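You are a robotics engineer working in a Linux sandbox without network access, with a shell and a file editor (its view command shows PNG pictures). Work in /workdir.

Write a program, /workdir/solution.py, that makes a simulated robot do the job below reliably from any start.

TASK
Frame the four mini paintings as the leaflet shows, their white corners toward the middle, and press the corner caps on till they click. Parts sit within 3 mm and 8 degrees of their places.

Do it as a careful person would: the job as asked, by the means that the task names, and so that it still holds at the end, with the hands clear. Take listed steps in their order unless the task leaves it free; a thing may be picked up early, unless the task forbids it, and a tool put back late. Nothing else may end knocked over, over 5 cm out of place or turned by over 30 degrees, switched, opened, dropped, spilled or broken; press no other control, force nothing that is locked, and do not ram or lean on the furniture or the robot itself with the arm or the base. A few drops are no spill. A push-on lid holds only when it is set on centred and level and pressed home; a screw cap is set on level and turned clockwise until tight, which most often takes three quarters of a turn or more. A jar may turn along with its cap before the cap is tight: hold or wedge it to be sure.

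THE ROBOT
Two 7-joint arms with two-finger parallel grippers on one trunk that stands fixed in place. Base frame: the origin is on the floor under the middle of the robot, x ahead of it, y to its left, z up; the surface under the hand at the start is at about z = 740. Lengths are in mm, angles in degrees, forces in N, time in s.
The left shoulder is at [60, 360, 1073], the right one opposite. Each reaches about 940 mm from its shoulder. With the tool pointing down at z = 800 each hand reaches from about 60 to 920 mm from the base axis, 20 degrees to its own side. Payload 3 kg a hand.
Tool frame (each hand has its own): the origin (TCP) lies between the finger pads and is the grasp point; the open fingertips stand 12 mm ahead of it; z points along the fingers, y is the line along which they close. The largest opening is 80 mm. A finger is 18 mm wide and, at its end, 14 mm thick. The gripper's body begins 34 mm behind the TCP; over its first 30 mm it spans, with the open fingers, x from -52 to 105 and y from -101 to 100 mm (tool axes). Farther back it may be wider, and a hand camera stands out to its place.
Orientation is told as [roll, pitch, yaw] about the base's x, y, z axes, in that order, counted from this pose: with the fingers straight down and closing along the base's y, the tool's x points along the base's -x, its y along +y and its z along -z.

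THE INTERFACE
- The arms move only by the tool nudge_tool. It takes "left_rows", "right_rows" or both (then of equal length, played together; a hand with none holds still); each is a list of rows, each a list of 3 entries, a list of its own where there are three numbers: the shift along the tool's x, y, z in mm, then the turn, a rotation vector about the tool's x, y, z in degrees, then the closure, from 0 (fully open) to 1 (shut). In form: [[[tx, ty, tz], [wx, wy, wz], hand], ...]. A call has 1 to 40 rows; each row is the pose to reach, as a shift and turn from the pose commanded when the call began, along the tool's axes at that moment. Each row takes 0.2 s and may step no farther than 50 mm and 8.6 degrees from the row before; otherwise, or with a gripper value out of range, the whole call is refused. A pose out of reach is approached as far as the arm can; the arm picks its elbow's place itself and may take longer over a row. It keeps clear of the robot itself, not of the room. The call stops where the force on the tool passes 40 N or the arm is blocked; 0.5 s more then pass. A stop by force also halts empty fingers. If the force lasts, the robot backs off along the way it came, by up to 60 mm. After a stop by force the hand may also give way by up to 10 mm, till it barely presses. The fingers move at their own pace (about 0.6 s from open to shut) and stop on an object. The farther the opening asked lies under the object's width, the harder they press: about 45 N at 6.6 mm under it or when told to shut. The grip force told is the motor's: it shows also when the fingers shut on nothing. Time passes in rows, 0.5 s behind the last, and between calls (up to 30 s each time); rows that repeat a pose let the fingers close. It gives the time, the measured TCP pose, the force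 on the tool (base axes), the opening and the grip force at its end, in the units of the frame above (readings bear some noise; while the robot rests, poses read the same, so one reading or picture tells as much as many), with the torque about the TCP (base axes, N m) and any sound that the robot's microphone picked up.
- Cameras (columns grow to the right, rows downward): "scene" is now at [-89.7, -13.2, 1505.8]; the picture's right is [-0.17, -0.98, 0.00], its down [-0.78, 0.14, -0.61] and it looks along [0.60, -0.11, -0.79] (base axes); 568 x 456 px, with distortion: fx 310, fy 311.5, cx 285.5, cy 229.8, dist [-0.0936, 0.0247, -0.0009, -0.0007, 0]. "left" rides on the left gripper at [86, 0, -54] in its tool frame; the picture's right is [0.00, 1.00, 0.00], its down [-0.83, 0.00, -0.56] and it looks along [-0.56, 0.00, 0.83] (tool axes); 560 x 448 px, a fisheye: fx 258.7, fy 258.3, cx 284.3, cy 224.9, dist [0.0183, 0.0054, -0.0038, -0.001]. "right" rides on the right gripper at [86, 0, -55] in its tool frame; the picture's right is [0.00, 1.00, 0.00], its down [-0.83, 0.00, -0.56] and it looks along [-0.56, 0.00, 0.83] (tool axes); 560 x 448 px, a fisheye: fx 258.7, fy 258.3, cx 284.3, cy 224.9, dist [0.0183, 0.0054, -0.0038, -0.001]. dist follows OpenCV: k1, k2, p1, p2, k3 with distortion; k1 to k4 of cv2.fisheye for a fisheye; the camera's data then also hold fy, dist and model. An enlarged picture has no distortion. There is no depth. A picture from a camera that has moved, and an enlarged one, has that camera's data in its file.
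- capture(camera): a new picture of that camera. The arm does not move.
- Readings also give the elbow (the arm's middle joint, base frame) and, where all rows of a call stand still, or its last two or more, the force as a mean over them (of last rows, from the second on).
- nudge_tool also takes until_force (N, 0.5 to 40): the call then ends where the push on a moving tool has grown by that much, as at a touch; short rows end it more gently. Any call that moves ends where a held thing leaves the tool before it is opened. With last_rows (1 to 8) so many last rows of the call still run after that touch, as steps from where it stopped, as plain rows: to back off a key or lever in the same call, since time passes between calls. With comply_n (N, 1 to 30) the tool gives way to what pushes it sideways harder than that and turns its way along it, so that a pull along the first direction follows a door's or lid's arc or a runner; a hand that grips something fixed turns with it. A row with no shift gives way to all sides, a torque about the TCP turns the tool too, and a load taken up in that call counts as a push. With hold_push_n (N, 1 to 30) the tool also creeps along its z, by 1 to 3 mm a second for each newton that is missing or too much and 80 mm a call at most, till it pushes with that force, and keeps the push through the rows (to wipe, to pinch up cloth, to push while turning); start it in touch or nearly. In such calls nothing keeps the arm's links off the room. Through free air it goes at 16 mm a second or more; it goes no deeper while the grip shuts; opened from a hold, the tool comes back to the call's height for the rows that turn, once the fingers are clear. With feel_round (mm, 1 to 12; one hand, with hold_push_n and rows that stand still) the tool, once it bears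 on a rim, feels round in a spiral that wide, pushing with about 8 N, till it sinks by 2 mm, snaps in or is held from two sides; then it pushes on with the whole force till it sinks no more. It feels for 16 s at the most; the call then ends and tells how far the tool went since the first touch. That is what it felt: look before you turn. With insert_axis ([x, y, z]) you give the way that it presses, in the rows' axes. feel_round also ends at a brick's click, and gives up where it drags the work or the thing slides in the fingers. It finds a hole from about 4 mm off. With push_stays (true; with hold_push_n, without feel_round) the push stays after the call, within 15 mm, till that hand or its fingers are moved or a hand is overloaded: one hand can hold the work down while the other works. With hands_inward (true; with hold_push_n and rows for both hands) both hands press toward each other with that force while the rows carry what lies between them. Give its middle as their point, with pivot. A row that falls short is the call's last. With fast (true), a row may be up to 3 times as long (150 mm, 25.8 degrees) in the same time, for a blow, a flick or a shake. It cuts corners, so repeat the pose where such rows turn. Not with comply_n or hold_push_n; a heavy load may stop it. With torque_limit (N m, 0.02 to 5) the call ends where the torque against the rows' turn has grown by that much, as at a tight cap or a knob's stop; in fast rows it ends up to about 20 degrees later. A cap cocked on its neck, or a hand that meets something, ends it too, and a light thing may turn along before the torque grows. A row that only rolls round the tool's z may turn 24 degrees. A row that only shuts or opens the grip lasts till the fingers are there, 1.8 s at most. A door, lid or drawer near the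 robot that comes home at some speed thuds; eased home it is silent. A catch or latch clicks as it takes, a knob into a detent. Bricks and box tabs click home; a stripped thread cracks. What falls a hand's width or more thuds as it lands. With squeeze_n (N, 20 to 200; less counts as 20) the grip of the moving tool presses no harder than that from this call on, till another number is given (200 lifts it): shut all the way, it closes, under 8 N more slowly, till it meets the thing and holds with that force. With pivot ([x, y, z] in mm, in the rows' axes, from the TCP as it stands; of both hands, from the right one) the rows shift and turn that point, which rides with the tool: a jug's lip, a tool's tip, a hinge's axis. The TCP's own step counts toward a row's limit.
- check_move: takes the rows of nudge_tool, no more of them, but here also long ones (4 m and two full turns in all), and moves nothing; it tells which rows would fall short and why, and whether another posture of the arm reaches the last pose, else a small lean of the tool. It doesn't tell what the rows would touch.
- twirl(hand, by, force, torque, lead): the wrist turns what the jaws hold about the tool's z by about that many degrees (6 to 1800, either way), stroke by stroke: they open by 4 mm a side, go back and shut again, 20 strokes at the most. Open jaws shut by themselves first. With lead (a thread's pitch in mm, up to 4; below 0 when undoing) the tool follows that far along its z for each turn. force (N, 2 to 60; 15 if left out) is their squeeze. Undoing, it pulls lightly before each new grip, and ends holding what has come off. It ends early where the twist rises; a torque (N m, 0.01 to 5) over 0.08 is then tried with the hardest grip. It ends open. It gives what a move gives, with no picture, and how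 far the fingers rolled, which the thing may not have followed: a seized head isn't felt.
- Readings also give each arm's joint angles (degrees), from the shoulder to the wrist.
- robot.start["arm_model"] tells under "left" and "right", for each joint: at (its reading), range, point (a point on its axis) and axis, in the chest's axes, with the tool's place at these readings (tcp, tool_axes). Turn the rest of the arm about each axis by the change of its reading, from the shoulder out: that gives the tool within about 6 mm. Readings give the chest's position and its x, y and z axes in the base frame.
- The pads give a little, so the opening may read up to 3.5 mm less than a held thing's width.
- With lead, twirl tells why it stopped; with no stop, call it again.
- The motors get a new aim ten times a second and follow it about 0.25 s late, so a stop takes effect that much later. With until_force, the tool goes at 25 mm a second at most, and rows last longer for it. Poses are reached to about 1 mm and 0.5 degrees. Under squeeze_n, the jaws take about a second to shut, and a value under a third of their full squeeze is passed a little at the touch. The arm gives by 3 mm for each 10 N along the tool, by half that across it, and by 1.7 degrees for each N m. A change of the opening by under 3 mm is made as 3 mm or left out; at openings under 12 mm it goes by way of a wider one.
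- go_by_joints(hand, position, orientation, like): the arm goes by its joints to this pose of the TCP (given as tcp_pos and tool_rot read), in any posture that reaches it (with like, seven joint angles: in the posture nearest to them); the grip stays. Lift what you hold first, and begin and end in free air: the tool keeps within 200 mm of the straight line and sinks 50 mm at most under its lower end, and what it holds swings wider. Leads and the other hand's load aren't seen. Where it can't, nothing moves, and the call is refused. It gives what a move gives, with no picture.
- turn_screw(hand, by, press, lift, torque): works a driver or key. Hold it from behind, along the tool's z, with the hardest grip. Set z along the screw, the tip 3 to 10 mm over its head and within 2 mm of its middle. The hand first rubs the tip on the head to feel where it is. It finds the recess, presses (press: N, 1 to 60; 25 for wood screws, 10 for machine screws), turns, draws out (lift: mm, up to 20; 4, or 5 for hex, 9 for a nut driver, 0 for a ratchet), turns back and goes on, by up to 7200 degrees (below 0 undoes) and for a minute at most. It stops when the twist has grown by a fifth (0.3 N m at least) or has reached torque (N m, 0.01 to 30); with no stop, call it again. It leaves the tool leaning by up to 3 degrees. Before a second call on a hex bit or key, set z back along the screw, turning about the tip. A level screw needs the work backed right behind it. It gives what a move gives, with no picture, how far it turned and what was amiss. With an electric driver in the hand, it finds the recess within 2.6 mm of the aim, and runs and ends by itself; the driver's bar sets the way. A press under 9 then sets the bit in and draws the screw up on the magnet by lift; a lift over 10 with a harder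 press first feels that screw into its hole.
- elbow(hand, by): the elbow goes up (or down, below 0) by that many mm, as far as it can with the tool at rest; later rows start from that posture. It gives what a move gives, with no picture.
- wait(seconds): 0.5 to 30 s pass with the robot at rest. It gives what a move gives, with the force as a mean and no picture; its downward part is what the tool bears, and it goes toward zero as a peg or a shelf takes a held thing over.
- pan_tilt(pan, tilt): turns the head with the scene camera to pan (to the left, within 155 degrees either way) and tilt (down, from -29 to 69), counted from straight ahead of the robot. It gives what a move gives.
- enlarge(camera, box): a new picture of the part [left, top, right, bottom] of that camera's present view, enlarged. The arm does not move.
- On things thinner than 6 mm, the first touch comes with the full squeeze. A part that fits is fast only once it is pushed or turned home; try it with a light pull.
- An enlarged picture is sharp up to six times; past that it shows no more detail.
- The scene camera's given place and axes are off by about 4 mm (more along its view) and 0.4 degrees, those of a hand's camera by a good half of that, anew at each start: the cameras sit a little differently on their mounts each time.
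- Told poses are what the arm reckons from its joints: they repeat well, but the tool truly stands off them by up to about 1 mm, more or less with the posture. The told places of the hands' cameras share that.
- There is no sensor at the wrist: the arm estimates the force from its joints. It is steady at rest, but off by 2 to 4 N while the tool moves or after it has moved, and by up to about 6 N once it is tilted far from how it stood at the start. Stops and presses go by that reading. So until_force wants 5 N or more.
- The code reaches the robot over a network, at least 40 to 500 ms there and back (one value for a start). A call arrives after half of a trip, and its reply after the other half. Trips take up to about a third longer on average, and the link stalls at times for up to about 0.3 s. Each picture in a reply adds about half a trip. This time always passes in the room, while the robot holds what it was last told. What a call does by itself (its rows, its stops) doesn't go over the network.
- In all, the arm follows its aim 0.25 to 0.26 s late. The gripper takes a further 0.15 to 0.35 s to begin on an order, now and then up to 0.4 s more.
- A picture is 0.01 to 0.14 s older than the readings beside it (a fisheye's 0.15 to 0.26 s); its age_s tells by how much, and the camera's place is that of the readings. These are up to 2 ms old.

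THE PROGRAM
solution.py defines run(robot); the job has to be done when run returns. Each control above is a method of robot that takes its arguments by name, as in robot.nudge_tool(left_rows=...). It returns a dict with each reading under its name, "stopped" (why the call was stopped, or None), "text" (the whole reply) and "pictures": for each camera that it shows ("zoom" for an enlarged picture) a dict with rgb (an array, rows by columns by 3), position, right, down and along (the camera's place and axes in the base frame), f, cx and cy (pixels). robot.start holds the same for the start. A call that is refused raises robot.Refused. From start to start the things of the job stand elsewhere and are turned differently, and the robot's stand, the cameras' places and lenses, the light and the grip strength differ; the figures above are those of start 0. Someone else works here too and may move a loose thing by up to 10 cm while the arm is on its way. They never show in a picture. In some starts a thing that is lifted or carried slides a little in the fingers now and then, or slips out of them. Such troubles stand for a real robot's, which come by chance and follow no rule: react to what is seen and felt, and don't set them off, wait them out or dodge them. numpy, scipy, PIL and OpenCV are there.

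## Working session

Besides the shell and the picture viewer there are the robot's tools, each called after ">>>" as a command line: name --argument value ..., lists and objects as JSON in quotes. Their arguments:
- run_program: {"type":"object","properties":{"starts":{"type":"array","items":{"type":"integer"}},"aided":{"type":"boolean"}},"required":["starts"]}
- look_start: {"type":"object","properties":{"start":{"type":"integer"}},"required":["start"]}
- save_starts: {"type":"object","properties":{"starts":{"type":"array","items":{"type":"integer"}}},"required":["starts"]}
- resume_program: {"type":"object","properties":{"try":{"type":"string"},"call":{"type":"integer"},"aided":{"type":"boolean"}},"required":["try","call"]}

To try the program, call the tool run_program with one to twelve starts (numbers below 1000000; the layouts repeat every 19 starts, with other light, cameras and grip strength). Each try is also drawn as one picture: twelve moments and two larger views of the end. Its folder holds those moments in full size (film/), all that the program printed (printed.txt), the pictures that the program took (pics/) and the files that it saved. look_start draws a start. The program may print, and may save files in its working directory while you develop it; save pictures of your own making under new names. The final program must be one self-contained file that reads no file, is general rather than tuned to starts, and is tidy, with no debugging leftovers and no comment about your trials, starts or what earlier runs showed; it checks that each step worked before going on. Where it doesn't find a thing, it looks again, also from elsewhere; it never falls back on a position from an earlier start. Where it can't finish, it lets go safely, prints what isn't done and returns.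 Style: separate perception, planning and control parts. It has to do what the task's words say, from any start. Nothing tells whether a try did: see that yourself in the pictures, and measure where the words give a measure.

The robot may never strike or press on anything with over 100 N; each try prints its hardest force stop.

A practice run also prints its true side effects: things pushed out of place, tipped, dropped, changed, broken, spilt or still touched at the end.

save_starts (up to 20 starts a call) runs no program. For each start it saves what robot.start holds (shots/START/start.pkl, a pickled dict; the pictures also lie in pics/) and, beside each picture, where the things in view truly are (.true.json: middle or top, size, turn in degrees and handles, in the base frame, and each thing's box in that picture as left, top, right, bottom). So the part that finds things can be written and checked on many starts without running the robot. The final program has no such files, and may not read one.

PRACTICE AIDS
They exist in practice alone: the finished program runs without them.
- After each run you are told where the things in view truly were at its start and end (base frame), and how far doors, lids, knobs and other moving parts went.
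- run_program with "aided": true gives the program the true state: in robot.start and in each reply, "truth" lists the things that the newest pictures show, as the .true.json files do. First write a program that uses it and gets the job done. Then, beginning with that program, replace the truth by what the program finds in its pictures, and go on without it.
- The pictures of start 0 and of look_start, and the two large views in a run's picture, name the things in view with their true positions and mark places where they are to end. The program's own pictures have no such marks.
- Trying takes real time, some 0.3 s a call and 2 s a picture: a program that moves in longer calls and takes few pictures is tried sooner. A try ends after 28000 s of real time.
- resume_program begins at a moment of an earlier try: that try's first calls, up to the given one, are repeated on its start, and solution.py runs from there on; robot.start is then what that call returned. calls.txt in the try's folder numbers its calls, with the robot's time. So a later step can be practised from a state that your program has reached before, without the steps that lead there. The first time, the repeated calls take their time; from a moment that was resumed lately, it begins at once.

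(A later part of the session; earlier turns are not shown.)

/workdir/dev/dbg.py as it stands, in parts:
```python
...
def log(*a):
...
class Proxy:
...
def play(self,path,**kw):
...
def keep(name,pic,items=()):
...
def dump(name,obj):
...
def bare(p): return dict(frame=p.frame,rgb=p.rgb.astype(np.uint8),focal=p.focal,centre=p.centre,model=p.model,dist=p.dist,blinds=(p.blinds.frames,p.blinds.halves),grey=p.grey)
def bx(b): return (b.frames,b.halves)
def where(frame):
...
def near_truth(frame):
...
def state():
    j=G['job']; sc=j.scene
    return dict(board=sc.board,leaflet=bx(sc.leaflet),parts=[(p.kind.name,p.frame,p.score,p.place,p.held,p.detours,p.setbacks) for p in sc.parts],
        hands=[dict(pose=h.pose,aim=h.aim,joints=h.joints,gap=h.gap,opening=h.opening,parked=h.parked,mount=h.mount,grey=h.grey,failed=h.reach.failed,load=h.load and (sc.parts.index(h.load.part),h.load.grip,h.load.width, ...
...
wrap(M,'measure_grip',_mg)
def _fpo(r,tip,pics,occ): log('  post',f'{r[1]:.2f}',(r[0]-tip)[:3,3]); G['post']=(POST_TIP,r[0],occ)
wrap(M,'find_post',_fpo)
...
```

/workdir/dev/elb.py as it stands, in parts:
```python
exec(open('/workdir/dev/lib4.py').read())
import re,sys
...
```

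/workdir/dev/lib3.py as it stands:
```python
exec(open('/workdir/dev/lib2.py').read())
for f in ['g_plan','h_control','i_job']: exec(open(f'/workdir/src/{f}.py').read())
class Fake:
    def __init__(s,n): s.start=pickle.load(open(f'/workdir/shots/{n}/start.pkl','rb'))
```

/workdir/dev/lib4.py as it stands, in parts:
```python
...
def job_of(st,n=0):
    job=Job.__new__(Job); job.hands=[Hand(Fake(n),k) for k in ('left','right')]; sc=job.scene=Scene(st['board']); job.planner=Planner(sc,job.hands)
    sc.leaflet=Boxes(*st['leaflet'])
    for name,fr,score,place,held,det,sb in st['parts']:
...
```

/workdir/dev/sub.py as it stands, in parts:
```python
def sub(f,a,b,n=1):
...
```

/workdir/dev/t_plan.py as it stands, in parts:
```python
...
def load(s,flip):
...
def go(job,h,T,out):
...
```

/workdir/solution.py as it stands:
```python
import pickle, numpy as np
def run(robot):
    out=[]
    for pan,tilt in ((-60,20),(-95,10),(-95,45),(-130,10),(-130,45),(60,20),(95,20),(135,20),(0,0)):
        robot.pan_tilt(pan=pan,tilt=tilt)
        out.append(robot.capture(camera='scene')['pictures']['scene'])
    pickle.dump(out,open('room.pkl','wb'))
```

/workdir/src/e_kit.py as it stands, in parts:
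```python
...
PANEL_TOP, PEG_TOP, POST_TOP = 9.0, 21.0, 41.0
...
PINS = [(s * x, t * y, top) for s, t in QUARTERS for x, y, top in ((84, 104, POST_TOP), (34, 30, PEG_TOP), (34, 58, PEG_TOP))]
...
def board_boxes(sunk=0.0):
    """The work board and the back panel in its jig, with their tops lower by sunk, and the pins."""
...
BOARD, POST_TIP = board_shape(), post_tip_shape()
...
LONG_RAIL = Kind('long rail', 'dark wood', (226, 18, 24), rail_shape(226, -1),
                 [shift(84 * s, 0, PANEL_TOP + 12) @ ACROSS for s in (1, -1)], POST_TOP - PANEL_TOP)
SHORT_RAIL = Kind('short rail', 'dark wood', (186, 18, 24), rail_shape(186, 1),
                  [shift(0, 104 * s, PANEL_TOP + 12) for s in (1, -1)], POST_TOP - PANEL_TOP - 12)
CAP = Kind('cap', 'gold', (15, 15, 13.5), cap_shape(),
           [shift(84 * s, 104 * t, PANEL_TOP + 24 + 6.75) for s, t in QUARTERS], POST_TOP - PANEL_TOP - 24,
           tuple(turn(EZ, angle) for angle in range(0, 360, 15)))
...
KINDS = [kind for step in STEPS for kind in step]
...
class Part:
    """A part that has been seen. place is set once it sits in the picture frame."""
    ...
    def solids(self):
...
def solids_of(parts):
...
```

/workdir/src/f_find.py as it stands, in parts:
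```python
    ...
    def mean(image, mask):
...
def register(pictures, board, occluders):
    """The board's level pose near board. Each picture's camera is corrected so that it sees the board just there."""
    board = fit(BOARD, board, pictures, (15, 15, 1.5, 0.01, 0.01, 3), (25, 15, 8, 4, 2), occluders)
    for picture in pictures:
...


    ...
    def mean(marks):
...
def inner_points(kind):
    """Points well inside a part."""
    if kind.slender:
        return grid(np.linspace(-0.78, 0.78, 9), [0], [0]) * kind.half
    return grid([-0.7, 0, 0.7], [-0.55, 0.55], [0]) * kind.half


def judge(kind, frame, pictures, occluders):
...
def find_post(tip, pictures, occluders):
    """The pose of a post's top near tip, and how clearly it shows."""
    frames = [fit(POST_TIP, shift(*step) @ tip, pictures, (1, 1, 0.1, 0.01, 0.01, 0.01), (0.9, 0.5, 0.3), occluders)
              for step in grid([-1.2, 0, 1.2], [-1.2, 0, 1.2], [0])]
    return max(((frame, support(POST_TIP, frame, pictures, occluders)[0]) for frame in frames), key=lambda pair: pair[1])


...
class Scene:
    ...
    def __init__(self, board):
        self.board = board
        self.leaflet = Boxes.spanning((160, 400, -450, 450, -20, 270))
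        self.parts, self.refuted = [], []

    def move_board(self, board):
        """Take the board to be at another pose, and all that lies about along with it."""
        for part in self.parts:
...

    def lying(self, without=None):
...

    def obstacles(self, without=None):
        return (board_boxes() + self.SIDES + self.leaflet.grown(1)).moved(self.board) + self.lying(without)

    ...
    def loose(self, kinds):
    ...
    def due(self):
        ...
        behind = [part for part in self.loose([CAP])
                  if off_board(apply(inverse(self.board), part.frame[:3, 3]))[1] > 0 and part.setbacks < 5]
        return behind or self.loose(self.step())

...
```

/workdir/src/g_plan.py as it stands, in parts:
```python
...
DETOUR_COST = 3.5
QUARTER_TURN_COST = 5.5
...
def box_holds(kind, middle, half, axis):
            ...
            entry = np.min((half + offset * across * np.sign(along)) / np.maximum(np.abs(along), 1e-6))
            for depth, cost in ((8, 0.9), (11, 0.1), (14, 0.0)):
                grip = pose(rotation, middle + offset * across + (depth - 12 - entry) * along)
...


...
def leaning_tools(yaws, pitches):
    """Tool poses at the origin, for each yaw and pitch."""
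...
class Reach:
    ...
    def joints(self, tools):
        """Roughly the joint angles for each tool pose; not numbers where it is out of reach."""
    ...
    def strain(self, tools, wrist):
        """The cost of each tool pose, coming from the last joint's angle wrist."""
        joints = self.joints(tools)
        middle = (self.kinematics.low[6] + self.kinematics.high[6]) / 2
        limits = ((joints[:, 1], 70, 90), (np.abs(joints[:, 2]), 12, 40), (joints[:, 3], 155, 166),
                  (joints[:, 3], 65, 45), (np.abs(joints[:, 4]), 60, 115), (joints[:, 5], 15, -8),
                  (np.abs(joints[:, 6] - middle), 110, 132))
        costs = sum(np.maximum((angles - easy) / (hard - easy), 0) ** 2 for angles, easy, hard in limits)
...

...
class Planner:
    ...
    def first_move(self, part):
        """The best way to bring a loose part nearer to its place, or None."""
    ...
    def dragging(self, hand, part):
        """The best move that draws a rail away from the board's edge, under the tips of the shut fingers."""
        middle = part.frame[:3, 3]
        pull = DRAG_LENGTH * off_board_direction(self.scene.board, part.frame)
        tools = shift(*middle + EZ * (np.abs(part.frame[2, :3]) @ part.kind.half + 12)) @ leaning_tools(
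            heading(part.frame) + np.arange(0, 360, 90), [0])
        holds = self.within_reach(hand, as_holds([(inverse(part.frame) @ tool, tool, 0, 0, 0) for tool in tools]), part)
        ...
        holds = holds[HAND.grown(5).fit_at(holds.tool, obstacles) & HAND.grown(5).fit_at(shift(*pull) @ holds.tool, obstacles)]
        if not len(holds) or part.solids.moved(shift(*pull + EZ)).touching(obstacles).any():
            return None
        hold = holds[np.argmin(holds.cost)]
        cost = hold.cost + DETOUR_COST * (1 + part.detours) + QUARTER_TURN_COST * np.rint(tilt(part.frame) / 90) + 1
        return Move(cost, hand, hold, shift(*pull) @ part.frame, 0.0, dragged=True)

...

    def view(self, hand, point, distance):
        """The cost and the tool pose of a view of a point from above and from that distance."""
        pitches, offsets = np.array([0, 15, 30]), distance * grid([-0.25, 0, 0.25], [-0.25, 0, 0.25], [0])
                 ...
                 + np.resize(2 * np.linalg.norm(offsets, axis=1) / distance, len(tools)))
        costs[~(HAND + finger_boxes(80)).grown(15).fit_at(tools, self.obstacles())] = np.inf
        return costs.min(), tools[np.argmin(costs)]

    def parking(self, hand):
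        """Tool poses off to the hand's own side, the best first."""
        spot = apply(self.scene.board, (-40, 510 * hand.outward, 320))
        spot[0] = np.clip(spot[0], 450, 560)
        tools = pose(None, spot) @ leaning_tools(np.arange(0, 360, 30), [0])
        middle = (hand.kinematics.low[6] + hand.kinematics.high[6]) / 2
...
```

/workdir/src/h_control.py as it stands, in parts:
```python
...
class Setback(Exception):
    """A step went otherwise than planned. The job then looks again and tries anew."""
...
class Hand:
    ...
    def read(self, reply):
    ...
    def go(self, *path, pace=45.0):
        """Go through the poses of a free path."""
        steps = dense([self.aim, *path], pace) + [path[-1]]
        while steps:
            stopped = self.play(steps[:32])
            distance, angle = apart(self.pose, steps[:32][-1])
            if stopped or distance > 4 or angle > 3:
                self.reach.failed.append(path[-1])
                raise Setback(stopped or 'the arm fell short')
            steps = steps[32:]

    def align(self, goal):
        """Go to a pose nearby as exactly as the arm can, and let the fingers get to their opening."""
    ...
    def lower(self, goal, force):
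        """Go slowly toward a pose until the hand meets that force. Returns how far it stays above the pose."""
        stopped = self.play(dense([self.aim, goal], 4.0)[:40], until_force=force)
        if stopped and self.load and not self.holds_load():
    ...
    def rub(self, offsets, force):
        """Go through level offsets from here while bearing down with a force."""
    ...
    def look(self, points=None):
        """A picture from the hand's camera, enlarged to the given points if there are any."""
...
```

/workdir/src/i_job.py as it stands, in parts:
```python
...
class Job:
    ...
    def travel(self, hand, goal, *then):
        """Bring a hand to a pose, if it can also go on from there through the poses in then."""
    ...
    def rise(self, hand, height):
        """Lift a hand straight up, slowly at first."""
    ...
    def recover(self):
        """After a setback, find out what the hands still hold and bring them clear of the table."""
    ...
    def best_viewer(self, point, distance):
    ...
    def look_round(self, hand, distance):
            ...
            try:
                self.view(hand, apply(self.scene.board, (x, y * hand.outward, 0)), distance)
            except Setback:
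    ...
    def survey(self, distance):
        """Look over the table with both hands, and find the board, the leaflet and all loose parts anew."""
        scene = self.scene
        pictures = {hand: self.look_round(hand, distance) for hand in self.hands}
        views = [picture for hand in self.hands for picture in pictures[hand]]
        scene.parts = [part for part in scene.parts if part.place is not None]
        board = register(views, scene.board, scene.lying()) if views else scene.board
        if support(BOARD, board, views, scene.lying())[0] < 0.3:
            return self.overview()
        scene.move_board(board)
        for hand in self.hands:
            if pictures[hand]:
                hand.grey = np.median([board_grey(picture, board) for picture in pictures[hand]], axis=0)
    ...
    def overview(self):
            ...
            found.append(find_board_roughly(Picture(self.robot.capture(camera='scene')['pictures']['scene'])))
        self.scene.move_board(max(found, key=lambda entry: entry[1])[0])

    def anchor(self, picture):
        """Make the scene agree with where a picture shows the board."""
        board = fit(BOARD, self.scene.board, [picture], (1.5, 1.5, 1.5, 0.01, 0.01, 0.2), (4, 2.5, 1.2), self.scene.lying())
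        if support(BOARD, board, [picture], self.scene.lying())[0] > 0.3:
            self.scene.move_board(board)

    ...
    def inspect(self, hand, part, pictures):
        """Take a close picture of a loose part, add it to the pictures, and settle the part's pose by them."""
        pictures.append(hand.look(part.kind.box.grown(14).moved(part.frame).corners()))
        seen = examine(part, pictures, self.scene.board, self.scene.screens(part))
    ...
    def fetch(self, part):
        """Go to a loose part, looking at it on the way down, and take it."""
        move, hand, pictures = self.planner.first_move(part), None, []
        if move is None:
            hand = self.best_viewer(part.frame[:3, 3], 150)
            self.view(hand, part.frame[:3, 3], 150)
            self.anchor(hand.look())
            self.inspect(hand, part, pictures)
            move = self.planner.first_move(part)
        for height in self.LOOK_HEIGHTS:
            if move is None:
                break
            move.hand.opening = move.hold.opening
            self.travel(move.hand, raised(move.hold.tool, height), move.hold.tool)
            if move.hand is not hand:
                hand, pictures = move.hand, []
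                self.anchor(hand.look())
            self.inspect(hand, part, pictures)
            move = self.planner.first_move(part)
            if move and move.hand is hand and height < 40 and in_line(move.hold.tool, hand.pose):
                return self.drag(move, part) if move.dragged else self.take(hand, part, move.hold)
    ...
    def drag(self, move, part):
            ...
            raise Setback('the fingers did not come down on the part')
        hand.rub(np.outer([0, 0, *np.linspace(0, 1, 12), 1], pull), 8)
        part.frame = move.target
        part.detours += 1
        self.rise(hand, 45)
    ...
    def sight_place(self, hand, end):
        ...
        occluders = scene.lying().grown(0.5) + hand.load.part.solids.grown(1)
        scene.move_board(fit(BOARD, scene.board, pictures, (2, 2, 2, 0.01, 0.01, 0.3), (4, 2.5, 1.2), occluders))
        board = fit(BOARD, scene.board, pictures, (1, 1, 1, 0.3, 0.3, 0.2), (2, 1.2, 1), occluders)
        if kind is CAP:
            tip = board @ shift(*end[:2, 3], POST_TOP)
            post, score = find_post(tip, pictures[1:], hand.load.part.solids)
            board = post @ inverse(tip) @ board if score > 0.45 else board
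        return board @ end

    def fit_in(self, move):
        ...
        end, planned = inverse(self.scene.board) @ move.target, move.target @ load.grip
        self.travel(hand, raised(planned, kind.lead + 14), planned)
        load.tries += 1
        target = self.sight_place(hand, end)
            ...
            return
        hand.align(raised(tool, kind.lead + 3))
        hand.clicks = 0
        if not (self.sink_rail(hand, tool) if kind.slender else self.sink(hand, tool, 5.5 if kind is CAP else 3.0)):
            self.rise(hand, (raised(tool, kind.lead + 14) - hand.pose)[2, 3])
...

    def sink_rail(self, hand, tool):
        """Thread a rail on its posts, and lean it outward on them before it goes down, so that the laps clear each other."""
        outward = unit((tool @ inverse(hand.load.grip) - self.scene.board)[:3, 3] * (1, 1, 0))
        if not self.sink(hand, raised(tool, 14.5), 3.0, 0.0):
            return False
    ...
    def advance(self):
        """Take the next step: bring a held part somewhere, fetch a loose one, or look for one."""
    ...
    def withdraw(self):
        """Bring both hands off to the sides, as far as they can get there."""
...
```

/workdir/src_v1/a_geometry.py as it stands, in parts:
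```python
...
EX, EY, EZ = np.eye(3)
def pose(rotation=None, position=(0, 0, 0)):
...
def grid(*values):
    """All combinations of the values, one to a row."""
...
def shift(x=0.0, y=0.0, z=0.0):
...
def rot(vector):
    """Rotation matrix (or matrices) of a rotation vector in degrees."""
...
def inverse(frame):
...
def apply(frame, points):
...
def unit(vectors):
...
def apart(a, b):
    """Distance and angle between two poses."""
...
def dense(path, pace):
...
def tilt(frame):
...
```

View /workdir/v/m.png

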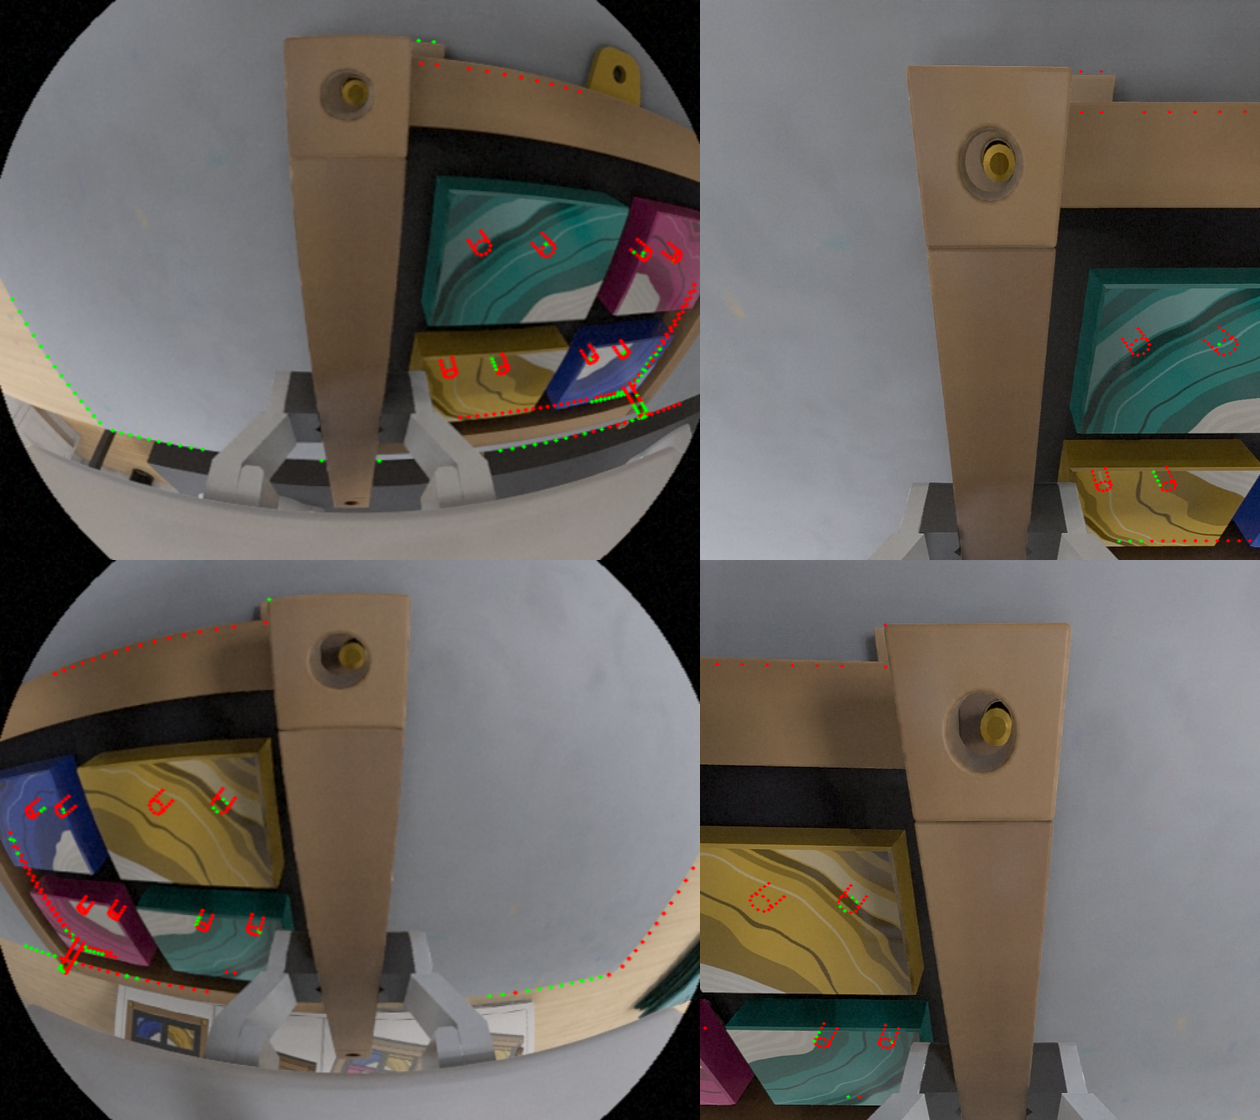

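```bash
cd /workdir; cp -r src src_v2; cat dev/sub.py; cat > /tmp/e.py <<'EOF'
exec(open('/workdir/dev/sub.py').read())
# elbow behind the shoulder
sub('P','''        limits = ((joints[:, 1], 70, 90), (np.abs(joints[:, 2]), 12, 40), (joints[:, 3], 155, 166),
                  (joints[:, 3], 65, 45), (np.abs(joints[:, 4]), 60, 115), (joints[:, 5], 15, -8),
                  (np.abs(joints[:, 6] - middle), 110, 132))''','''        limits = ((joints[:, 1], 70, 90), (joints[:, 1], 2, -9), (np.abs(joints[:, 2]), 12, 40),
                  (joints[:, 3], 155, 166), (joints[:, 3], 65, 45), (np.abs(joints[:, 4]), 60, 115),
                  (joints[:, 5], 15, -8), (np.abs(joints[:, 6] - middle), 110, 132))''')
sub('P','''        """The cost of each tool pose, coming from the last joint's angle wrist."""''','''        """The cost of each tool pose, coming from the last joint's angle wrist.

        Besides the joints' limits, it shuns an elbow that leans back to where the cameras have not looked.
        """''')
sub('P','''        """Tool poses off to the hand's own side, the best first."""
        spot = apply(self.scene.board, (-40, 510 * hand.outward, 320))
        spot[0] = np.clip(spot[0], 450, 560)
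''','''        """Tool poses off to the hand's own side, with the elbow ahead of the shoulder, the best first."""
        spot = apply(self.scene.board, (0, 510 * hand.outward, 320))
        spot[0] = hand.kinematics.shoulder[0] + 540
''')
# go
sub('H','''        steps = dense([self.aim, *path], pace) + [path[-1]]
        while steps:
            stopped = self.play(steps[:32])
            distance, angle = apart(self.pose, steps[:32][-1])
            if stopped or distance > 4 or angle > 3:
                self.reach.failed.append(path[-1])
                raise Setback(stopped or 'the arm fell short')
            steps = steps[32:]
''','''        steps = dense([self.aim, *path], pace) + [path[-1]]
        for rows in (steps[first:first + 32] for first in range(0, len(steps), 32)):
            stopped = self.play(rows)
            if not stopped and 3 < apart(self.pose, rows[-1])[0] < 15:
                stopped = self.play(dense([self.aim, rows[-1]], pace) + rows[-1:])
            distance, angle = apart(self.pose, rows[-1])
            if stopped or distance > 6 or angle > 3:
                self.reach.failed.append(path[-1])
                raise Setback(stopped or 'the arm fell short')
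''')
# datum
sub('F','''        self.board = board
        self.leaflet = Boxes''','''        self.board = self.surveyed_board = board
        self.leaflet = Boxes''')
sub('F','(15, 15, 1.5, 0.01, 0.01, 3), (25','(15, 15, 0.5, 0.01, 0.01, 3), (25')
sub('J','''        scene.move_board(board)
        for hand in self.hands:''','''        scene.move_board(board)
        scene.surveyed_board = board
        for hand in self.hands:''')
sub('J','''        board = fit(BOARD, self.scene.board, [picture], (1.5, 1.5, 1.5, 0.01, 0.01, 0.2), (4, 2.5, 1.2), self.scene.lying())
        if support(BOARD, board, [picture], self.scene.lying())[0] > 0.3:
            self.scene.move_board(board)''','''        scene = self.scene
        board = fit(BOARD, scene.surveyed_board, [picture], (1.5, 1.5, 0.6, 0.01, 0.01, 0.15), (4, 2.5, 1.2), scene.lying())
        if support(BOARD, board, [picture], scene.lying())[0] > 0.3:
            scene.move_board(board)''')
sub('P','part.solids.moved(shift(*pull + EZ))','part.solids.moved(shift(*pull + 5 * EZ))')
# shallow holds
sub('P','''            for depth, cost in ((8, 0.9), (11, 0.1), (14, 0.0)):''','''            for depth, cost in ((4.3, 1.8), (8, 0.9), (11, 0.1), (14, 0.0))[0 if kind.slender and angle % 90 == 0 else 1:]:''')
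# views
sub('P','''    def view(self, hand, point, distance):
        """The cost and the tool pose of a view of a point from above and from that distance."""''','''    def hidden(self, hand, tool, point):
        """How much of what lies round a point the board and the frame hide from the camera of a hand at tool."""
        ring = point + 6 * rot(np.outer(np.arange(0, 360, 45), EZ)) @ EX
        return self.scene.fixed().hide((tool @ hand.mount)[:3, 3], ring).mean()

    def view(self, hand, point, distance):
        """The cost and the tool pose of a view of a point from above and from that distance."""''')
sub('P','''self.obstacles())] = np.inf
        return costs.min(), tools[np.argmin(costs)]''','''self.obstacles())] = np.inf
        return min(((costs[k] + 5 * self.hidden(hand, tools[k], point), tools[k]) for k in np.argsort(costs)[:100]),
                   key=lambda entry: entry[0])''')
sub('F','''    def obstacles(self, without=None):
        return (board_boxes()''','''    def fixed(self):
        """The board and what has been fitted on it."""
        return board_boxes().moved(self.board) + solids_of([part for part in self.parts if part.place is not None])

    def obstacles(self, without=None):
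        return (board_boxes()''')
sub('J','self.view(hand, apply(self.scene.board, (x, y * hand.outward, 0)), distance)','self.view(hand, apply(self.scene.board, (x, y * hand.outward, 5)), distance)')
sub('J','''        """Take a close picture of a loose part, add it to the pictures, and settle the part's pose by them."""
''','''        """Take a close picture of a loose part, add it to the hand's pictures, and settle the part's pose by them."""
        if not pictures:
            self.anchor(hand.look())
''')
sub('J','''        move, hand, pictures = self.planner.first_move(part), None, []
        if move is None:
            hand = self.best_viewer(part.frame[:3, 3], 150)
            self.view(hand, part.frame[:3, 3], 150)
            self.anchor(hand.look())
            self.inspect(hand, part, pictures)
            move = self.planner.first_move(part)
        for height in self.LOOK_HEIGHTS:
            if move is None:
                break
            move.hand.opening = move.hold.opening
            self.travel(move.hand, raised(move.hold.tool, height), move.hold.tool)
            if move.hand is not hand:
                hand, pictures = move.hand, []
                self.anchor(hand.look())
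            self.inspect(hand, part, pictures)
            move = self.planner.first_move(part)
''','''        def hidden(hand, tool):
            return not part.kind.slender and self.planner.hidden(hand, tool, part.frame[:3, 3]) > 0.3

        move, pictures = self.planner.first_move(part), {hand: [] for hand in self.hands}
        if move is None or hidden(move.hand, raised(move.hold.tool, self.LOOK_HEIGHTS[0])):
            hand = move.hand if move else self.best_viewer(part.frame[:3, 3], 150)
            self.view(hand, part.frame[:3, 3], 150)
            self.inspect(hand, part, pictures[hand])
            move = self.planner.first_move(part)
        for height in self.LOOK_HEIGHTS:
            if move is None:
                break
            hand = move.hand
            hand.opening = move.hold.opening
            self.travel(hand, raised(move.hold.tool, height), move.hold.tool)
            if not (pictures[hand] and hidden(hand, hand.pose)):
                self.inspect(hand, part, pictures[hand])
            move = self.planner.first_move(part)
''')
sub('F',"part.frame[:3, 3]))[1] > 0 and part.setbacks < 5]","part.frame[:3, 3]))[1] > -6 and part.setbacks < 5]")
# sighting the post for rails
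sub('J','''        scene.move_board(fit(BOARD, scene.board, pictures, (2, 2, 2, 0.01, 0.01, 0.3), (4, 2.5, 1.2), occluders))
        board = fit(BOARD, scene.board, pictures, (1, 1, 1, 0.3, 0.3, 0.2), (2, 1.2, 1), occluders)
        if kind is CAP:
            tip = board @ shift(*end[:2, 3], POST_TOP)
            post, score = find_post(tip, pictures[1:], hand.load.part.solids)
            board = post @ inverse(tip) @ board if score > 0.45 else board
        return board @ end''','''        scene.move_board(fit(BOARD, scene.surveyed_board, pictures, (2, 2, 1, 0.01, 0.01, 0.2), (4, 2.5, 1.2), occluders))
        board = fit(BOARD, scene.board, pictures, (1, 1, 1, 0.3, 0.3, 0.1), (2, 1.2, 1), occluders)
        if kind is CAP or kind.slender:
            near = pictures[0].eye if kind.slender else hand.pose[:3, 3]
            tip = min((board @ shift(*pin) for pin in PINS if pin[2] == POST_TOP), key=lambda tip: np.linalg.norm(tip[:3, 3] - near))
            picture = hand.look(Boxes(tip, (12, 12, 6)).corners()) if kind.slender else pictures[1]
            post, score = find_post(tip, [picture], hand.load.part.solids)
            board = post @ inverse(tip) @ board if score > 0.45 else board
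        return board @ end''')
sub('J','''        self.travel(hand, raised(planned, kind.lead + 14), planned)
        load.tries += 1''','''        outward = unit((move.target - self.scene.board)[:3, 3] * (1, 1, 0))
        self.travel(hand, shift(*-26 * outward * kind.slender) @ raised(planned, kind.lead + 14), planned)
        load.tries += 1''')
sub('J','''        hand.align(raised(tool, kind.lead + 3))
        hand.clicks = 0
        if not (self.sink_rail(hand, tool) if''','''        if kind.slender:
            hand.go(raised(tool, kind.lead + 14), pace=15)
        hand.align(raised(tool, kind.lead + 3))
        hand.clicks = 0
        if not (self.sink_rail(hand, tool, outward) if''')
sub('J','''    def sink_rail(self, hand, tool):''','''    def sink_rail(self, hand, tool, outward):''')
sub('J','''        outward = unit((tool @ inverse(hand.load.grip) - self.scene.board)[:3, 3] * (1, 1, 0))
''','')
sub('F','''    frames = [fit(POST_TIP, shift(*step) @ tip, pictures, (1, 1, 0.1, 0.01, 0.01, 0.01), (0.9, 0.5, 0.3), occluders)
              for step in grid([-1.2, 0, 1.2], [-1.2, 0, 1.2], [0])]
    return max(((frame, support(POST_TIP, frame, pictures, occluders)[0]) for frame in frames), key=lambda pair: pair[1])''',
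'''    frames = [fit(POST_TIP, shift(*step) @ tip, pictures, (1, 1, 0.1, 0.01, 0.01, 0.01), (0.9, 0.5, 0.3), occluders)
              for step in grid(*[np.linspace(-2.4, 2.4, 5)] * 2, [0])]
    return max(((frame, support(POST_TIP, frame, pictures, occluders)[0]) for frame in frames), key=lambda pair: pair[1])''')
EOF
python3 /tmp/e.py; python3 - <<'EOF'
s=open('/workdir/dev/dbg.py').read()
s=s.replace("def _fpo(r,tip,pics,occ): log('  post',f'{r[1]:.2f}',(r[0]-tip)[:3,3]); G['post']=(POST_TIP,r[0],occ)","def _fpo(r,tip,pics,occ): log('  post',f'{r[1]:.2f}',(r[0]-tip)[:3,3],keep('post',pics[-1],[(POST_TIP,r[0],occ)])); G['post']=(POST_TIP,r[0],occ); dump('post',(tip,[bare(p) for p in pics],bx(occ)))")
s=s.replace("return dict(board=sc.board,","return dict(board=sc.board,datum=sc.surveyed_board,")
open('/workdir/dev/dbg.py','w').write(s)
s=open('/workdir/dev/lib4.py').read()
s=s.replace("    sc.leaflet=Boxes(*st['leaflet'])","    sc.leaflet=Boxes(*st['leaflet']); sc.surveyed_board=st.get('datum',st['board'])")
open('/workdir/dev/lib4.py','w').write(s)
EOF
cat build.sh; cat dev/t_plan.py | head -70
```

```text
def sub(f,a,b,n=1):
    f={'A':'a_geometry','C':'c_robot','D':'d_picture','K':'e_kit','F':'f_find','P':'g_plan','H':'h_control','J':'i_job'}[f]; f=f'/workdir/src/{f}.py'
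    s=open(f).read(); assert s.count(a)>=1,(f,a); assert n==0 or s.count(a)==1,('many',a); open(f,'w').write(s.replace(a,b))
#!/bin/sh
cd /workdir; cat src/a_geometry.py src/c_robot.py src/d_picture.py src/e_kit.py src/f_find.py src/g_plan.py src/h_control.py src/i_job.py "$@" > solution.py
exec(open('/workdir/dev/lib3.py').read())
BY={k.name:k for k in KINDS}
def load(s,flip):
    B,L,f,truth=pickle.load(open(f'/workdir/data/scene{s}.pkl','rb'))
    job=Job.__new__(Job); job.hands=[Hand(Fake(s),k) for k in ('left','right')]; sc=job.scene=Scene(B); job.planner=Planner(sc,job.hands)
    sc.leaflet=leaflet_boxes().moved(L)
    for n,fr in f:
        p=Part(BY[n],fr)
        if n=='cap':
            t=min([t for t in truth if t['name']=='corner cap'],key=lambda t:np.linalg.norm(fr[:3,3]-t['centre']))
            c=np.array(t['centre'],float)+(B[:3,3]-(MAT[s][0]+15,MAT[s][1],758)); b=apply(inverse(B),c)
            p.frame=pose(None,c)
            if t['tilt']>150: p.frame=p.frame@turn(EX,180)
            elif t['tilt']>50:
                out=(-EX,EX,-EY,EY)[np.argmax(off_board(b))]*flip; p.frame=pose(axes(out,np.cross(EZ,out)),c+0.5*EZ)
        sc.parts.append(p)
    return job
def put(h,T):
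    h.pose=h.aim=T; h.joints=h.kinematics.solve(T)[0][0]; h.parked=False
def park(job,h): put(h,job.planner.parking(h)[0]); h.parked=True
def go(job,h,T,out):
    o=job.planner.other(h)
    if not o.parked and not o.load: park(job,o)
    r=next(job.planner.routes(h,T),None)
    if r is None: out.append('NOROUTE')
    elif not h.kinematics.solve(r)[1].all(): out.append('route-ik')
    put(h,T)
    if h.load: h.load.part.frame=T@inverse(h.load.grip)
for s in map(int,sys.argv[2:]):
    job=load(s,int(sys.argv[1])); sc=job.scene; t0=time.time(); lines=[]; n=0
    for h in job.hands: park(job,h)
    for step in (None,):
        while sc.due():
            p=job.choose(sc.due()); b=apply(inverse(sc.board),p.frame[:3,3]); out=[f'{p.kind.name}{b.round(0)}t{tilt(p.frame):.0f}']; t1=time.time()
            m=job.planner.first_move(p); n+=1
            if m is None or p.detours>3: lines.append(out[0]+' NO PLAN'); sc.parts.remove(p); continue
            h=m.hand; h.opening=h.gap=m.hold.opening; go(job,h,raised(m.hold.tool,70),out); put(h,raised(m.hold.tool,30)); h.gap=m.hold.width
            out.append(f'{h.side[0]} c{m.cost:.1f} p{pitch_of(m.hold.tool):.0f} r{roll_of(m.hold.tool):.0f} w{m.hold.width:.0f}/{m.hold.opening:.0f} x{m.hold.grip[0,3]:.0f}'+(f' at{(inverse(m.hold.tool)@p.frame)[:3,3].round()}' if p.kind is CAP else '')); odd=m.cost>4.5
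            if m.dragged: p.frame=m.target; p.detours+=1; lines.append(' '.join(out)+' DRAG'); continue
            h.load=Load(p,m.hold.grip,m.hold.width); p.held=True; p.frame=h.pose@inverse(h.load.grip)
            while h.load:
                m=job.planner.next_move(h)
                if m is None: out.append('NO PUT'); odd=True; h.load=None; sc.parts.remove(p); break
                T=m.target@h.load.grip
                if m.place is not None:
                    go(job,h,raised(T,p.kind.lead+14),out); out.append(f'fit p{pitch_of(T):.0f} c{m.cost:.1f}'); p.place=m.place; p.frame=sc.board@m.place; h.load=None; p.held=False; put(h,raised(T,60))
                elif m.takeover is not None:
                    go(job,h,T,out); o=job.planner.other(h); o.opening=o.gap=m.takeover.opening; T2=m.target@m.takeover.grip; go(job,o,T2@shift(z=-60),out); put(o,T2)
                    out.append(f'HAND c{m.cost:.1f} x{m.takeover.grip[0,3]:.0f} {h.joints.round(0)} {o.joints.round(0)}'); o.load=Load(p,m.takeover.grip,m.takeover.width); h.load=None; o.gap=18; h.gap=h.opening=48; put(h,T@shift(z=-70)); go(job,h,job.planner.parking(h)[0],out); h.parked=True; h=o; odd=True
                else:
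                    go(job,h,raised(T,22),out); p.frame=at_rest(p.kind,m.target,sc.board); p.detours+=1; h.load=None; p.held=False; put(h,raised(T,45)); odd=True
                    out.append(f'DOWN p{pitch_of(T):.0f} t{tilt(m.target):.0f} {apply(inverse(sc.board),m.target[:3,3]).round(0)} c{m.cost:.1f}')
            if odd or any('route' in o.lower() for o in out): lines.append(' '.join(out)+f' {time.time()-t1:.0f}s')
    print(s,n,'takes',f'{time.time()-t0:.0f}s'); [print('   ',l) for l in lines]; sys.stdout.flush()
```

```bash
cd /workdir; cat > /tmp/e.py <<'EOF'
exec(open('/workdir/dev/sub.py').read())
sub('J','board = register(views, scene.board, scene.lying()) if views else scene.board','board = register(views, scene.surveyed_board, scene.lying()) if views else scene.board')
sub('J','''        scene.move_board(board)
        scene.surveyed_board = board
''','''        scene.move_board(board, surveyed=True)
''')
sub('J','self.scene.move_board(max(found, key=lambda entry: entry[1])[0])','self.scene.move_board(max(found, key=lambda entry: entry[1])[0], surveyed=True)')
sub('F','''    def move_board(self, board):
        """Take the board to be at another pose, and all that lies about along with it."""''','''    def move_board(self, board, surveyed=False):
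        """Take the board to be at another pose, and all that lies about along with it.

        Single pictures only adjust the pose; they start from the surveyed one, so that their errors do not add up.
        """
        if surveyed:
            self.surveyed_board = board''')
EOF
python3 /tmp/e.py
cat > dev/res.py <<'EOF'

import glob
def resumed(robot,run,n):
    st=pickle.load(open(glob.glob(f'/workdir/runs/{run}/p{n:04d}_state.pkl')[0],'rb')); s=int(run.split('start')[1])
    P=Proxy(robot); 
    f=f'/workdir/shots/{s}/start.pkl'
    P.start=pickle.load(open(f,'rb')); G['n']=n
    job=G['job']=Job(P); sc=job.scene; sc.board=st['board']; sc.surveyed_board=st.get('datum',st['board']); sc.leaflet=Boxes(*st['leaflet']); BY={k.name:k for k in KINDS}
    for name,fr,score,place,held,det,sb in st['parts']:
        k=BY[name]; sc.parts.append(Part(k,fr,score,None if place is None else [p for p in k.places if np.allclose(p,place)][0],held,det,0))
    for h,d in zip(job.hands,st['hands']):
        h.reach.failed=d.pop('failed'); l=d.pop('load'); h.__dict__.update(d); h.pad_pictures=[0]*4
    return job
def guarded(f):
    try: f()
    except Exception:
        log('CRASH',traceback.format_exc()); print('CRASH',traceback.format_exc()[-600:])
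    log('END')
EOF
cat > /tmp/x.py <<'EOF'

def run(robot):
    job=resumed(robot,'009_start8',336)
    def go():
        sc=job.scene; part=sc.loose([SHORT_RAIL])[0]; hand=job.hands[1]; pics=[]
        for yaw,dy,force in ((90,-28,8),(90,20,5),(0,-20,8),(0,20,5),(90,-20,14)):
            def tool(): return shift(*part.frame[:3,3]+EZ*21)@leaning_tools([heading(part.frame)+yaw],[0])[0]
            hand.opening=0.0
            job.travel(hand,raised(tool(),60)); pics=[hand.look(),hand.look()]
            part.frame=fit(part.kind.shape,part.frame,pics,(10,10,1,0.3,0.3,5),(15,8,4,2,1)); log('PART',where(part.frame),near_truth(part.frame))
            hand.go(raised(tool(),10)); hand.lower(raised(tool(),-5),6)
            log('DRAG',yaw,dy,force)
            hand.rub(np.outer([0,0,*np.linspace(0,1,12),1],(0,dy,0)),force)
            job.rise(hand,50); hand.look()
            t=min([t for t in G['truth'] if t['name']=='short rail'],key=lambda t:np.linalg.norm(part.frame[:3,3]-t['centre']))
            log('RESULT',t['centre']-part.frame[:3,3],t['yaw'],t['tilt']); part.frame[:2,3]=t['centre'][:2]
    guarded(go)
EOF
./build.sh dev/dbg.py dev/res.py /tmp/x.py
```

```text
(no output)
```

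>>> resume_program --try "009_start8" --call 336 --aided true

```text
start 8: the program ran to its end; ended at 482 s after 47 calls; force stops 1, the hardest at 40 N; side effects: none; picture: runs/011_start8/film.png
truly, at the start (base frame, mm): spacer block middle [360.0, 277.0, 768.0], turned 104.0 degrees; teal mini painting middle [465.0, -120.0, 766.0], turned 90.0 degrees; spacer block middle [388.0, -120.0, 768.0], turned -94.0 degrees; pink mini painting middle [557.0, 244.0, 766.0], turned 89.0 degrees; spacer block middle [280.0, 257.0, 768.0], turned 117.0 degrees; blue mini painting middle [550.0, -120.0, 766.0], turned -90.0 degrees; spacer block middle [320.0, -120.0, 768.0], turned -85.0 degrees; gold mini painting middle [465.0, 260.0, 766.0], turned -90.0 degrees; long rail middle [435.0, 340.0, 770.0], turned 0.0 degrees; short rail middle [418.0, -306.0, 749.0], turned -178.0 degrees; long rail middle [509.0, 447.0, 767.0], turned -40.0 degrees; short rail middle [440.0, -225.0, 770.0], turned -164.0 degrees; corner cap middle [603.0, 171.0, 747.0], turned 88.0 degrees; corner cap middle [319.0, 86.0, 765.0], turned -9.0 degrees; corner cap middle [307.0, 190.0, 765.0], turned 16.0 degrees; corner cap middle [290.0, -207.0, 765.0], turned 77.0 degrees
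truly, at the end (base frame, mm): spacer block middle [417.0, 114.0, 777.0], turned 91.0 degrees; teal mini painting middle [484.0, 114.0, 783.0], turned -91.0 degrees; spacer block middle [417.0, 26.0, 777.0], turned -90.0 degrees; pink mini painting middle [486.0, 25.0, 783.0], turned -90.0 degrees; spacer block middle [484.0, 113.0, 777.0], turned 89.0 degrees; blue mini painting middle [416.0, 25.0, 783.0], turned -90.0 degrees; spacer block middle [485.0, 25.0, 777.0], turned -90.0 degrees; gold mini painting middle [417.0, 113.0, 783.0], turned -89.0 degrees; long rail middle [366.0, 70.0, 779.0], turned -90.0 degrees; short rail middle [418.0, -332.0, 749.0], turned -179.0 degrees; long rail middle [535.0, 70.0, 779.0], turned -90.0 degrees; short rail middle [451.0, -35.0, 779.0], turned -180.0 degrees; corner cap middle [603.0, 171.0, 747.0], turned 88.0 degrees; corner cap middle [319.0, 86.0, 765.0], turned -9.0 degrees; corner cap middle [307.0, 190.0, 765.0], turned 16.0 degrees; corner cap middle [290.0, -207.0, 765.0], turned 77.0 degrees
```

```bash
cd /workdir; python3 dev/lg.py 011 "PART|DRAG|RESULT|hold_push|uf6|CRASH" | sed -e 's/ q \[[^]]*\]//'
```

```text
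 427.3 #340 PART [-32.5 -375.8 -9.1] y2 t90 | true short rail d[0.6 0.6 0.4] y-178.0 t90
 430.2 #342 r n 4 to [418.6 -305.4 765.4] err [-0.4 0.4 5.3] 0.2 F [-0.6, 1.2, 2.3] gap 0.0 uf6 S4 the force on the tool passed its limit at 40 
 430.2 #342 DRAG 90 -28 8
 433.9 #343 r n 15 to [418.2 -333. 770.7] err [0.7 0.7 0.1] 0.1 F [0.3, 4.1, 5.8] gap 0.0 {'hold_push_n': 8} 
 436.7 #346 RESULT [-1.6 -27.6 -0.4] -180.0 90
 438.1 #350 PART [-32.9 -402.6 -9.3] y0 t90 | true short rail d[1.1 0.7 0.2] y-180.0 t90
 441.2 #352 r n 4 to [418.1 -332.3 765.2] err [0.3 -0.2 5.6] 0.2 F [-1.1, 0.4, 1.6] gap 0.0 uf6 S4 TOUCH 
 441.2 #352 DRAG 90 20 5
 444.8 #353 r n 15 to [418.4 -312.5 770.8] err [-0.2 -0.1 -0.2] 0.1 F [-0.4, -0.3, 4.2] gap 0.0 {'hold_push_n': 5} 
 446.6 #355 RESULT [-1.1 19.3 -0.2] -179.0 90
 450.5 #359 PART [-32.6 -383.4 -9.4] y1 t90 | true short rail d[1.5 -0. 0.1] y-179.0 t90
 453.6 #361 r n 4 to [418.5 -313. 765.1] err [-0.6 -0.9 5.6] 0.2 F [-1.5, -1.5, 1.8] gap 0.0 uf6 S4 TOUCH 
 453.6 #361 DRAG 0 -20 8
 457.2 #362 r n 15 to [417.9 -333.9 770.7] err [1.3 1.8 0.1] 0.3 F [-0.8, 2.4, 6.7] gap 0.0 {'hold_push_n': 8} 
 459.0 #364 RESULT [-0.5 -19. -0.1] -180.0 90
 460.3 #368 PART [-31.2 -402.3 -9.5] y0 t90 | true short rail d[1.8 0.1 0.] y-180.0 t90
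 463.4 #370 r n 4 to [419.8 -331.9 765.] err [-0.3 -0.8 5.5] 0.1 F [0.0, 1.1, 1.2] gap 0.0 uf6 S4 TOUCH 
 463.4 #370 DRAG 0 20 5
 467.0 #371 r n 15 to [419.5 -312.7 770.5] err [0.8 0.2 0.3] 0.1 F [-0.4, 0.3, 3.8] gap 0.0 {'hold_push_n': 5} 
 468.8 #373 RESULT [-1.8 18.9 -0.] -180.0 90
 472.6 #377 PART [-31.5 -382.6 -9.3] y0 t90 | true short rail d[1.6 0.8 0.2] y-180.0 t90
 475.7 #379 r n 4 to [419.6 -312.2 765.2] err [1. -0.6 5.4] 0.3 F [-1.0, 1.7, 1.2] gap 0.0 uf6 S4 TOUCH 
 475.7 #379 DRAG 90 -20 14
 479.3 #380 r n 15 to [420.6 -332.8 770.6] err [0.7 2.7 0.1] 0.2 F [0.7, 5.2, 14.3] gap 0.0 {'hold_push_n': 14} 
 482.1 #383 RESULT [-1.6 -19.8 -0.2] -179.0 90
```

```bash
cd /workdir; cat > /tmp/e.py <<'EOF'
exec(open('/workdir/dev/sub.py').read())
sub('H','dense([self.aim, goal], 4.0)[:40]','dense([self.aim, goal], 2.5)[:40]')
sub('P','heading(part.frame) + np.arange(0, 360, 90), [0])','heading(part.frame) + np.array([90, 270]), [0])')
sub('P','''        cost = hold.cost + DETOUR_COST * (1 + part.detours) + QUARTER_TURN_COST * np.rint(tilt(part.frame) / 90) + 1
''','''        turns_left = np.rint(tilt(part.frame) / 90)
        cost = hold.cost + DETOUR_COST * (1 + part.detours) + QUARTER_TURN_COST * turns_left + (1 if turns_left == 1 else 5)
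''')
sub('P','''        """The best move that draws a rail away from the board's edge, under the tips of the shut fingers."""''','''        """The best move that draws a rail away from the board's edge, under the tips of the shut fingers.

        This suits a rail on its side; one that stands on its narrow face tends to tip and jam.
        """''')
sub('J','''        hand.rub(np.outer([0, 0, *np.linspace(0, 1, 12), 1], pull), 8)
        part.frame = move.target
''','''        start = hand.pose
        hand.rub(np.outer([0, 0, *np.linspace(0, 1, 12), 1], pull), 6)
        part.frame = shift(*(hand.pose - start)[:2, 3]) @ part.frame
''')
EOF
python3 /tmp/e.py
cat > /tmp/x.py <<'EOF'

def run(robot):
    run_,n,kind=('009_start8',336,SHORT_RAIL) if robot.start['clock']>400 else ('009_start3',269,LONG_RAIL)
    job=resumed(robot,run_,n)
    def go():
        for p in job.scene.loose([CAP]): p.setbacks=6
        for _ in range(12):
            if kind not in job.scene.step(): break
            try: job.advance()
            except Setback: job.recover()
        job.withdraw()
    guarded(go)
EOF
./build.sh dev/dbg.py dev/res.py /tmp/x.py; (sh dev/all_plan.sh 1 > /tmp/plan.txt 2>&1 &) ; cat dev/all_plan.sh
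```

```text
export OMP_NUM_THREADS=1; cd /workdir
python3 dev/t_plan.py $1 0 1 2 3 4 5 6 7 8 9 > /tmp/p1 2>&1 &
python3 dev/t_plan.py $1 10 11 12 13 14 15 16 17 18 > /tmp/p2 2>&1; wait; cat /tmp/p1 /tmp/p2 | cut -c1-230
```

>>> resume_program --try "009_start8" --call 336 --aided true

```text
start 8: the program ran to its end; ended at 508 s after 57 calls; force stops 0; side effects: none; picture: runs/012_start8/film.png
truly, at the start (base frame, mm): spacer block middle [360.0, 277.0, 768.0], turned 104.0 degrees; teal mini painting middle [465.0, -120.0, 766.0], turned 90.0 degrees; spacer block middle [388.0, -120.0, 768.0], turned -94.0 degrees; pink mini painting middle [557.0, 244.0, 766.0], turned 89.0 degrees; spacer block middle [280.0, 257.0, 768.0], turned 117.0 degrees; blue mini painting middle [550.0, -120.0, 766.0], turned -90.0 degrees; spacer block middle [320.0, -120.0, 768.0], turned -85.0 degrees; gold mini painting middle [465.0, 260.0, 766.0], turned -90.0 degrees; long rail middle [435.0, 340.0, 770.0], turned 0.0 degrees; short rail middle [418.0, -306.0, 749.0], turned -178.0 degrees; long rail middle [509.0, 447.0, 767.0], turned -40.0 degrees; short rail middle [440.0, -225.0, 770.0], turned -164.0 degrees; corner cap middle [603.0, 171.0, 747.0], turned 88.0 degrees; corner cap middle [319.0, 86.0, 765.0], turned -9.0 degrees; corner cap middle [307.0, 190.0, 765.0], turned 16.0 degrees; corner cap middle [290.0, -207.0, 765.0], turned 77.0 degrees
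truly, at the end (base frame, mm): teal mini painting middle [484.0, 114.0, 783.0], turned -90.0 degrees; pink mini painting middle [485.0, 26.0, 783.0], turned -90.0 degrees; blue mini painting middle [416.0, 26.0, 783.0], turned -90.0 degrees; gold mini painting middle [417.0, 114.0, 783.0], turned -88.0 degrees; long rail middle [366.0, 71.0, 779.0], turned -90.0 degrees; short rail middle [451.0, 175.0, 779.0], turned 0.0 degrees; long rail middle [535.0, 71.0, 779.0], turned -90.0 degrees; short rail middle [451.0, -34.0, 779.0], turned -180.0 degrees; corner cap middle [603.0, 171.0, 747.0], turned 88.0 degrees; corner cap middle [319.0, 86.0, 765.0], turned -9.0 degrees; corner cap middle [307.0, 190.0, 765.0], turned 16.0 degrees; corner cap middle [290.0, -207.0, 765.0], turned 77.0 degrees; folded teal painting shirt middle [680.0, 716.0, 771.0], turned -89.0 degrees; folded teal painting shirt middle [690.0, 720.0, 750.0], turned -91.0 degrees; red long-sleeved shirt middle [411.0, 724.0, 765.0], its own corners (two of the hem, then the upper outer ends) [[463.0, 640.0, 743.0], [418.0, 845.0, 742.0], [393.0, 769.0, 743.0], [434.0, 694.0, 748.0]], the middle of its top edge [333.0, 741.0, 747.0], 16% lying open
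```

>>> resume_program --try "009_start3" --call 269 --aided true

```text
start 3: the program ran to its end; ended at 407 s after 29 calls; force stops 0; side effects: none; picture: runs/013_start3/film.png
truly, at the start (base frame, mm): spacer block middle [342.0, 48.0, 768.0], turned -153.0 degrees; teal mini painting middle [498.0, -257.0, 766.0], turned 150.0 degrees; spacer block middle [385.0, -344.0, 768.0], turned -170.0 degrees; pink mini painting middle [612.0, 107.0, 766.0], turned -143.0 degrees; spacer block middle [317.0, 129.0, 764.0], turned -60.0 degrees; blue mini painting middle [600.0, -270.0, 766.0], turned -90.0 degrees; spacer block middle [588.0, -430.0, 768.0], turned -173.0 degrees; gold mini painting middle [485.0, 107.0, 766.0], turned 93.0 degrees; long rail middle [485.0, 190.0, 770.0], turned 0.0 degrees; short rail middle [588.0, -348.0, 770.0], turned 174.0 degrees; long rail middle [406.0, 301.0, 752.0], turned 174.0 degrees; short rail middle [390.0, -421.0, 770.0], turned 13.0 degrees; corner cap middle [305.0, -316.0, 747.0], turned 65.0 degrees; corner cap middle [426.0, -216.0, 765.0], turned -170.0 degrees; corner cap middle [688.0, -8.0, 747.0], turned -78.0 degrees; corner cap middle [641.0, -159.0, 765.0], turned 149.0 degrees
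truly, at the end (base frame, mm): teal mini painting middle [534.0, -37.0, 783.0], turned -90.0 degrees; pink mini painting middle [534.0, -124.0, 783.0], turned -90.0 degrees; blue mini painting middle [466.0, -124.0, 783.0], turned -90.0 degrees; gold mini painting middle [467.0, -36.0, 783.0], turned -88.0 degrees; long rail middle [416.0, -79.0, 779.0], turned -90.0 degrees; short rail middle [588.0, -348.0, 770.0], turned 174.0 degrees; long rail middle [585.0, -81.0, 779.0], turned 90.0 degrees; short rail middle [390.0, -421.0, 770.0], turned 13.0 degrees; corner cap middle [305.0, -316.0, 747.0], turned 65.0 degrees; corner cap middle [426.0, -216.0, 765.0], turned -170.0 degrees; corner cap middle [360.0, -77.0, 765.0], turned 26.0 degrees; corner cap middle [641.0, -159.0, 765.0], turned 149.0 degrees; folded teal painting shirt middle [730.0, 566.0, 771.0], turned -89.0 degrees; red long-sleeved shirt middle [462.0, 574.0, 765.0], its own corners (two of the hem, then the upper outer ends) [[514.0, 490.0, 743.0], [468.0, 695.0, 742.0], [443.0, 619.0, 743.0], [484.0, 544.0, 748.0]], the middle of its top edge [383.0, 591.0, 747.0], 16% lying open; folded teal painting shirt middle [740.0, 570.0, 750.0], turned -91.0 degrees
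```

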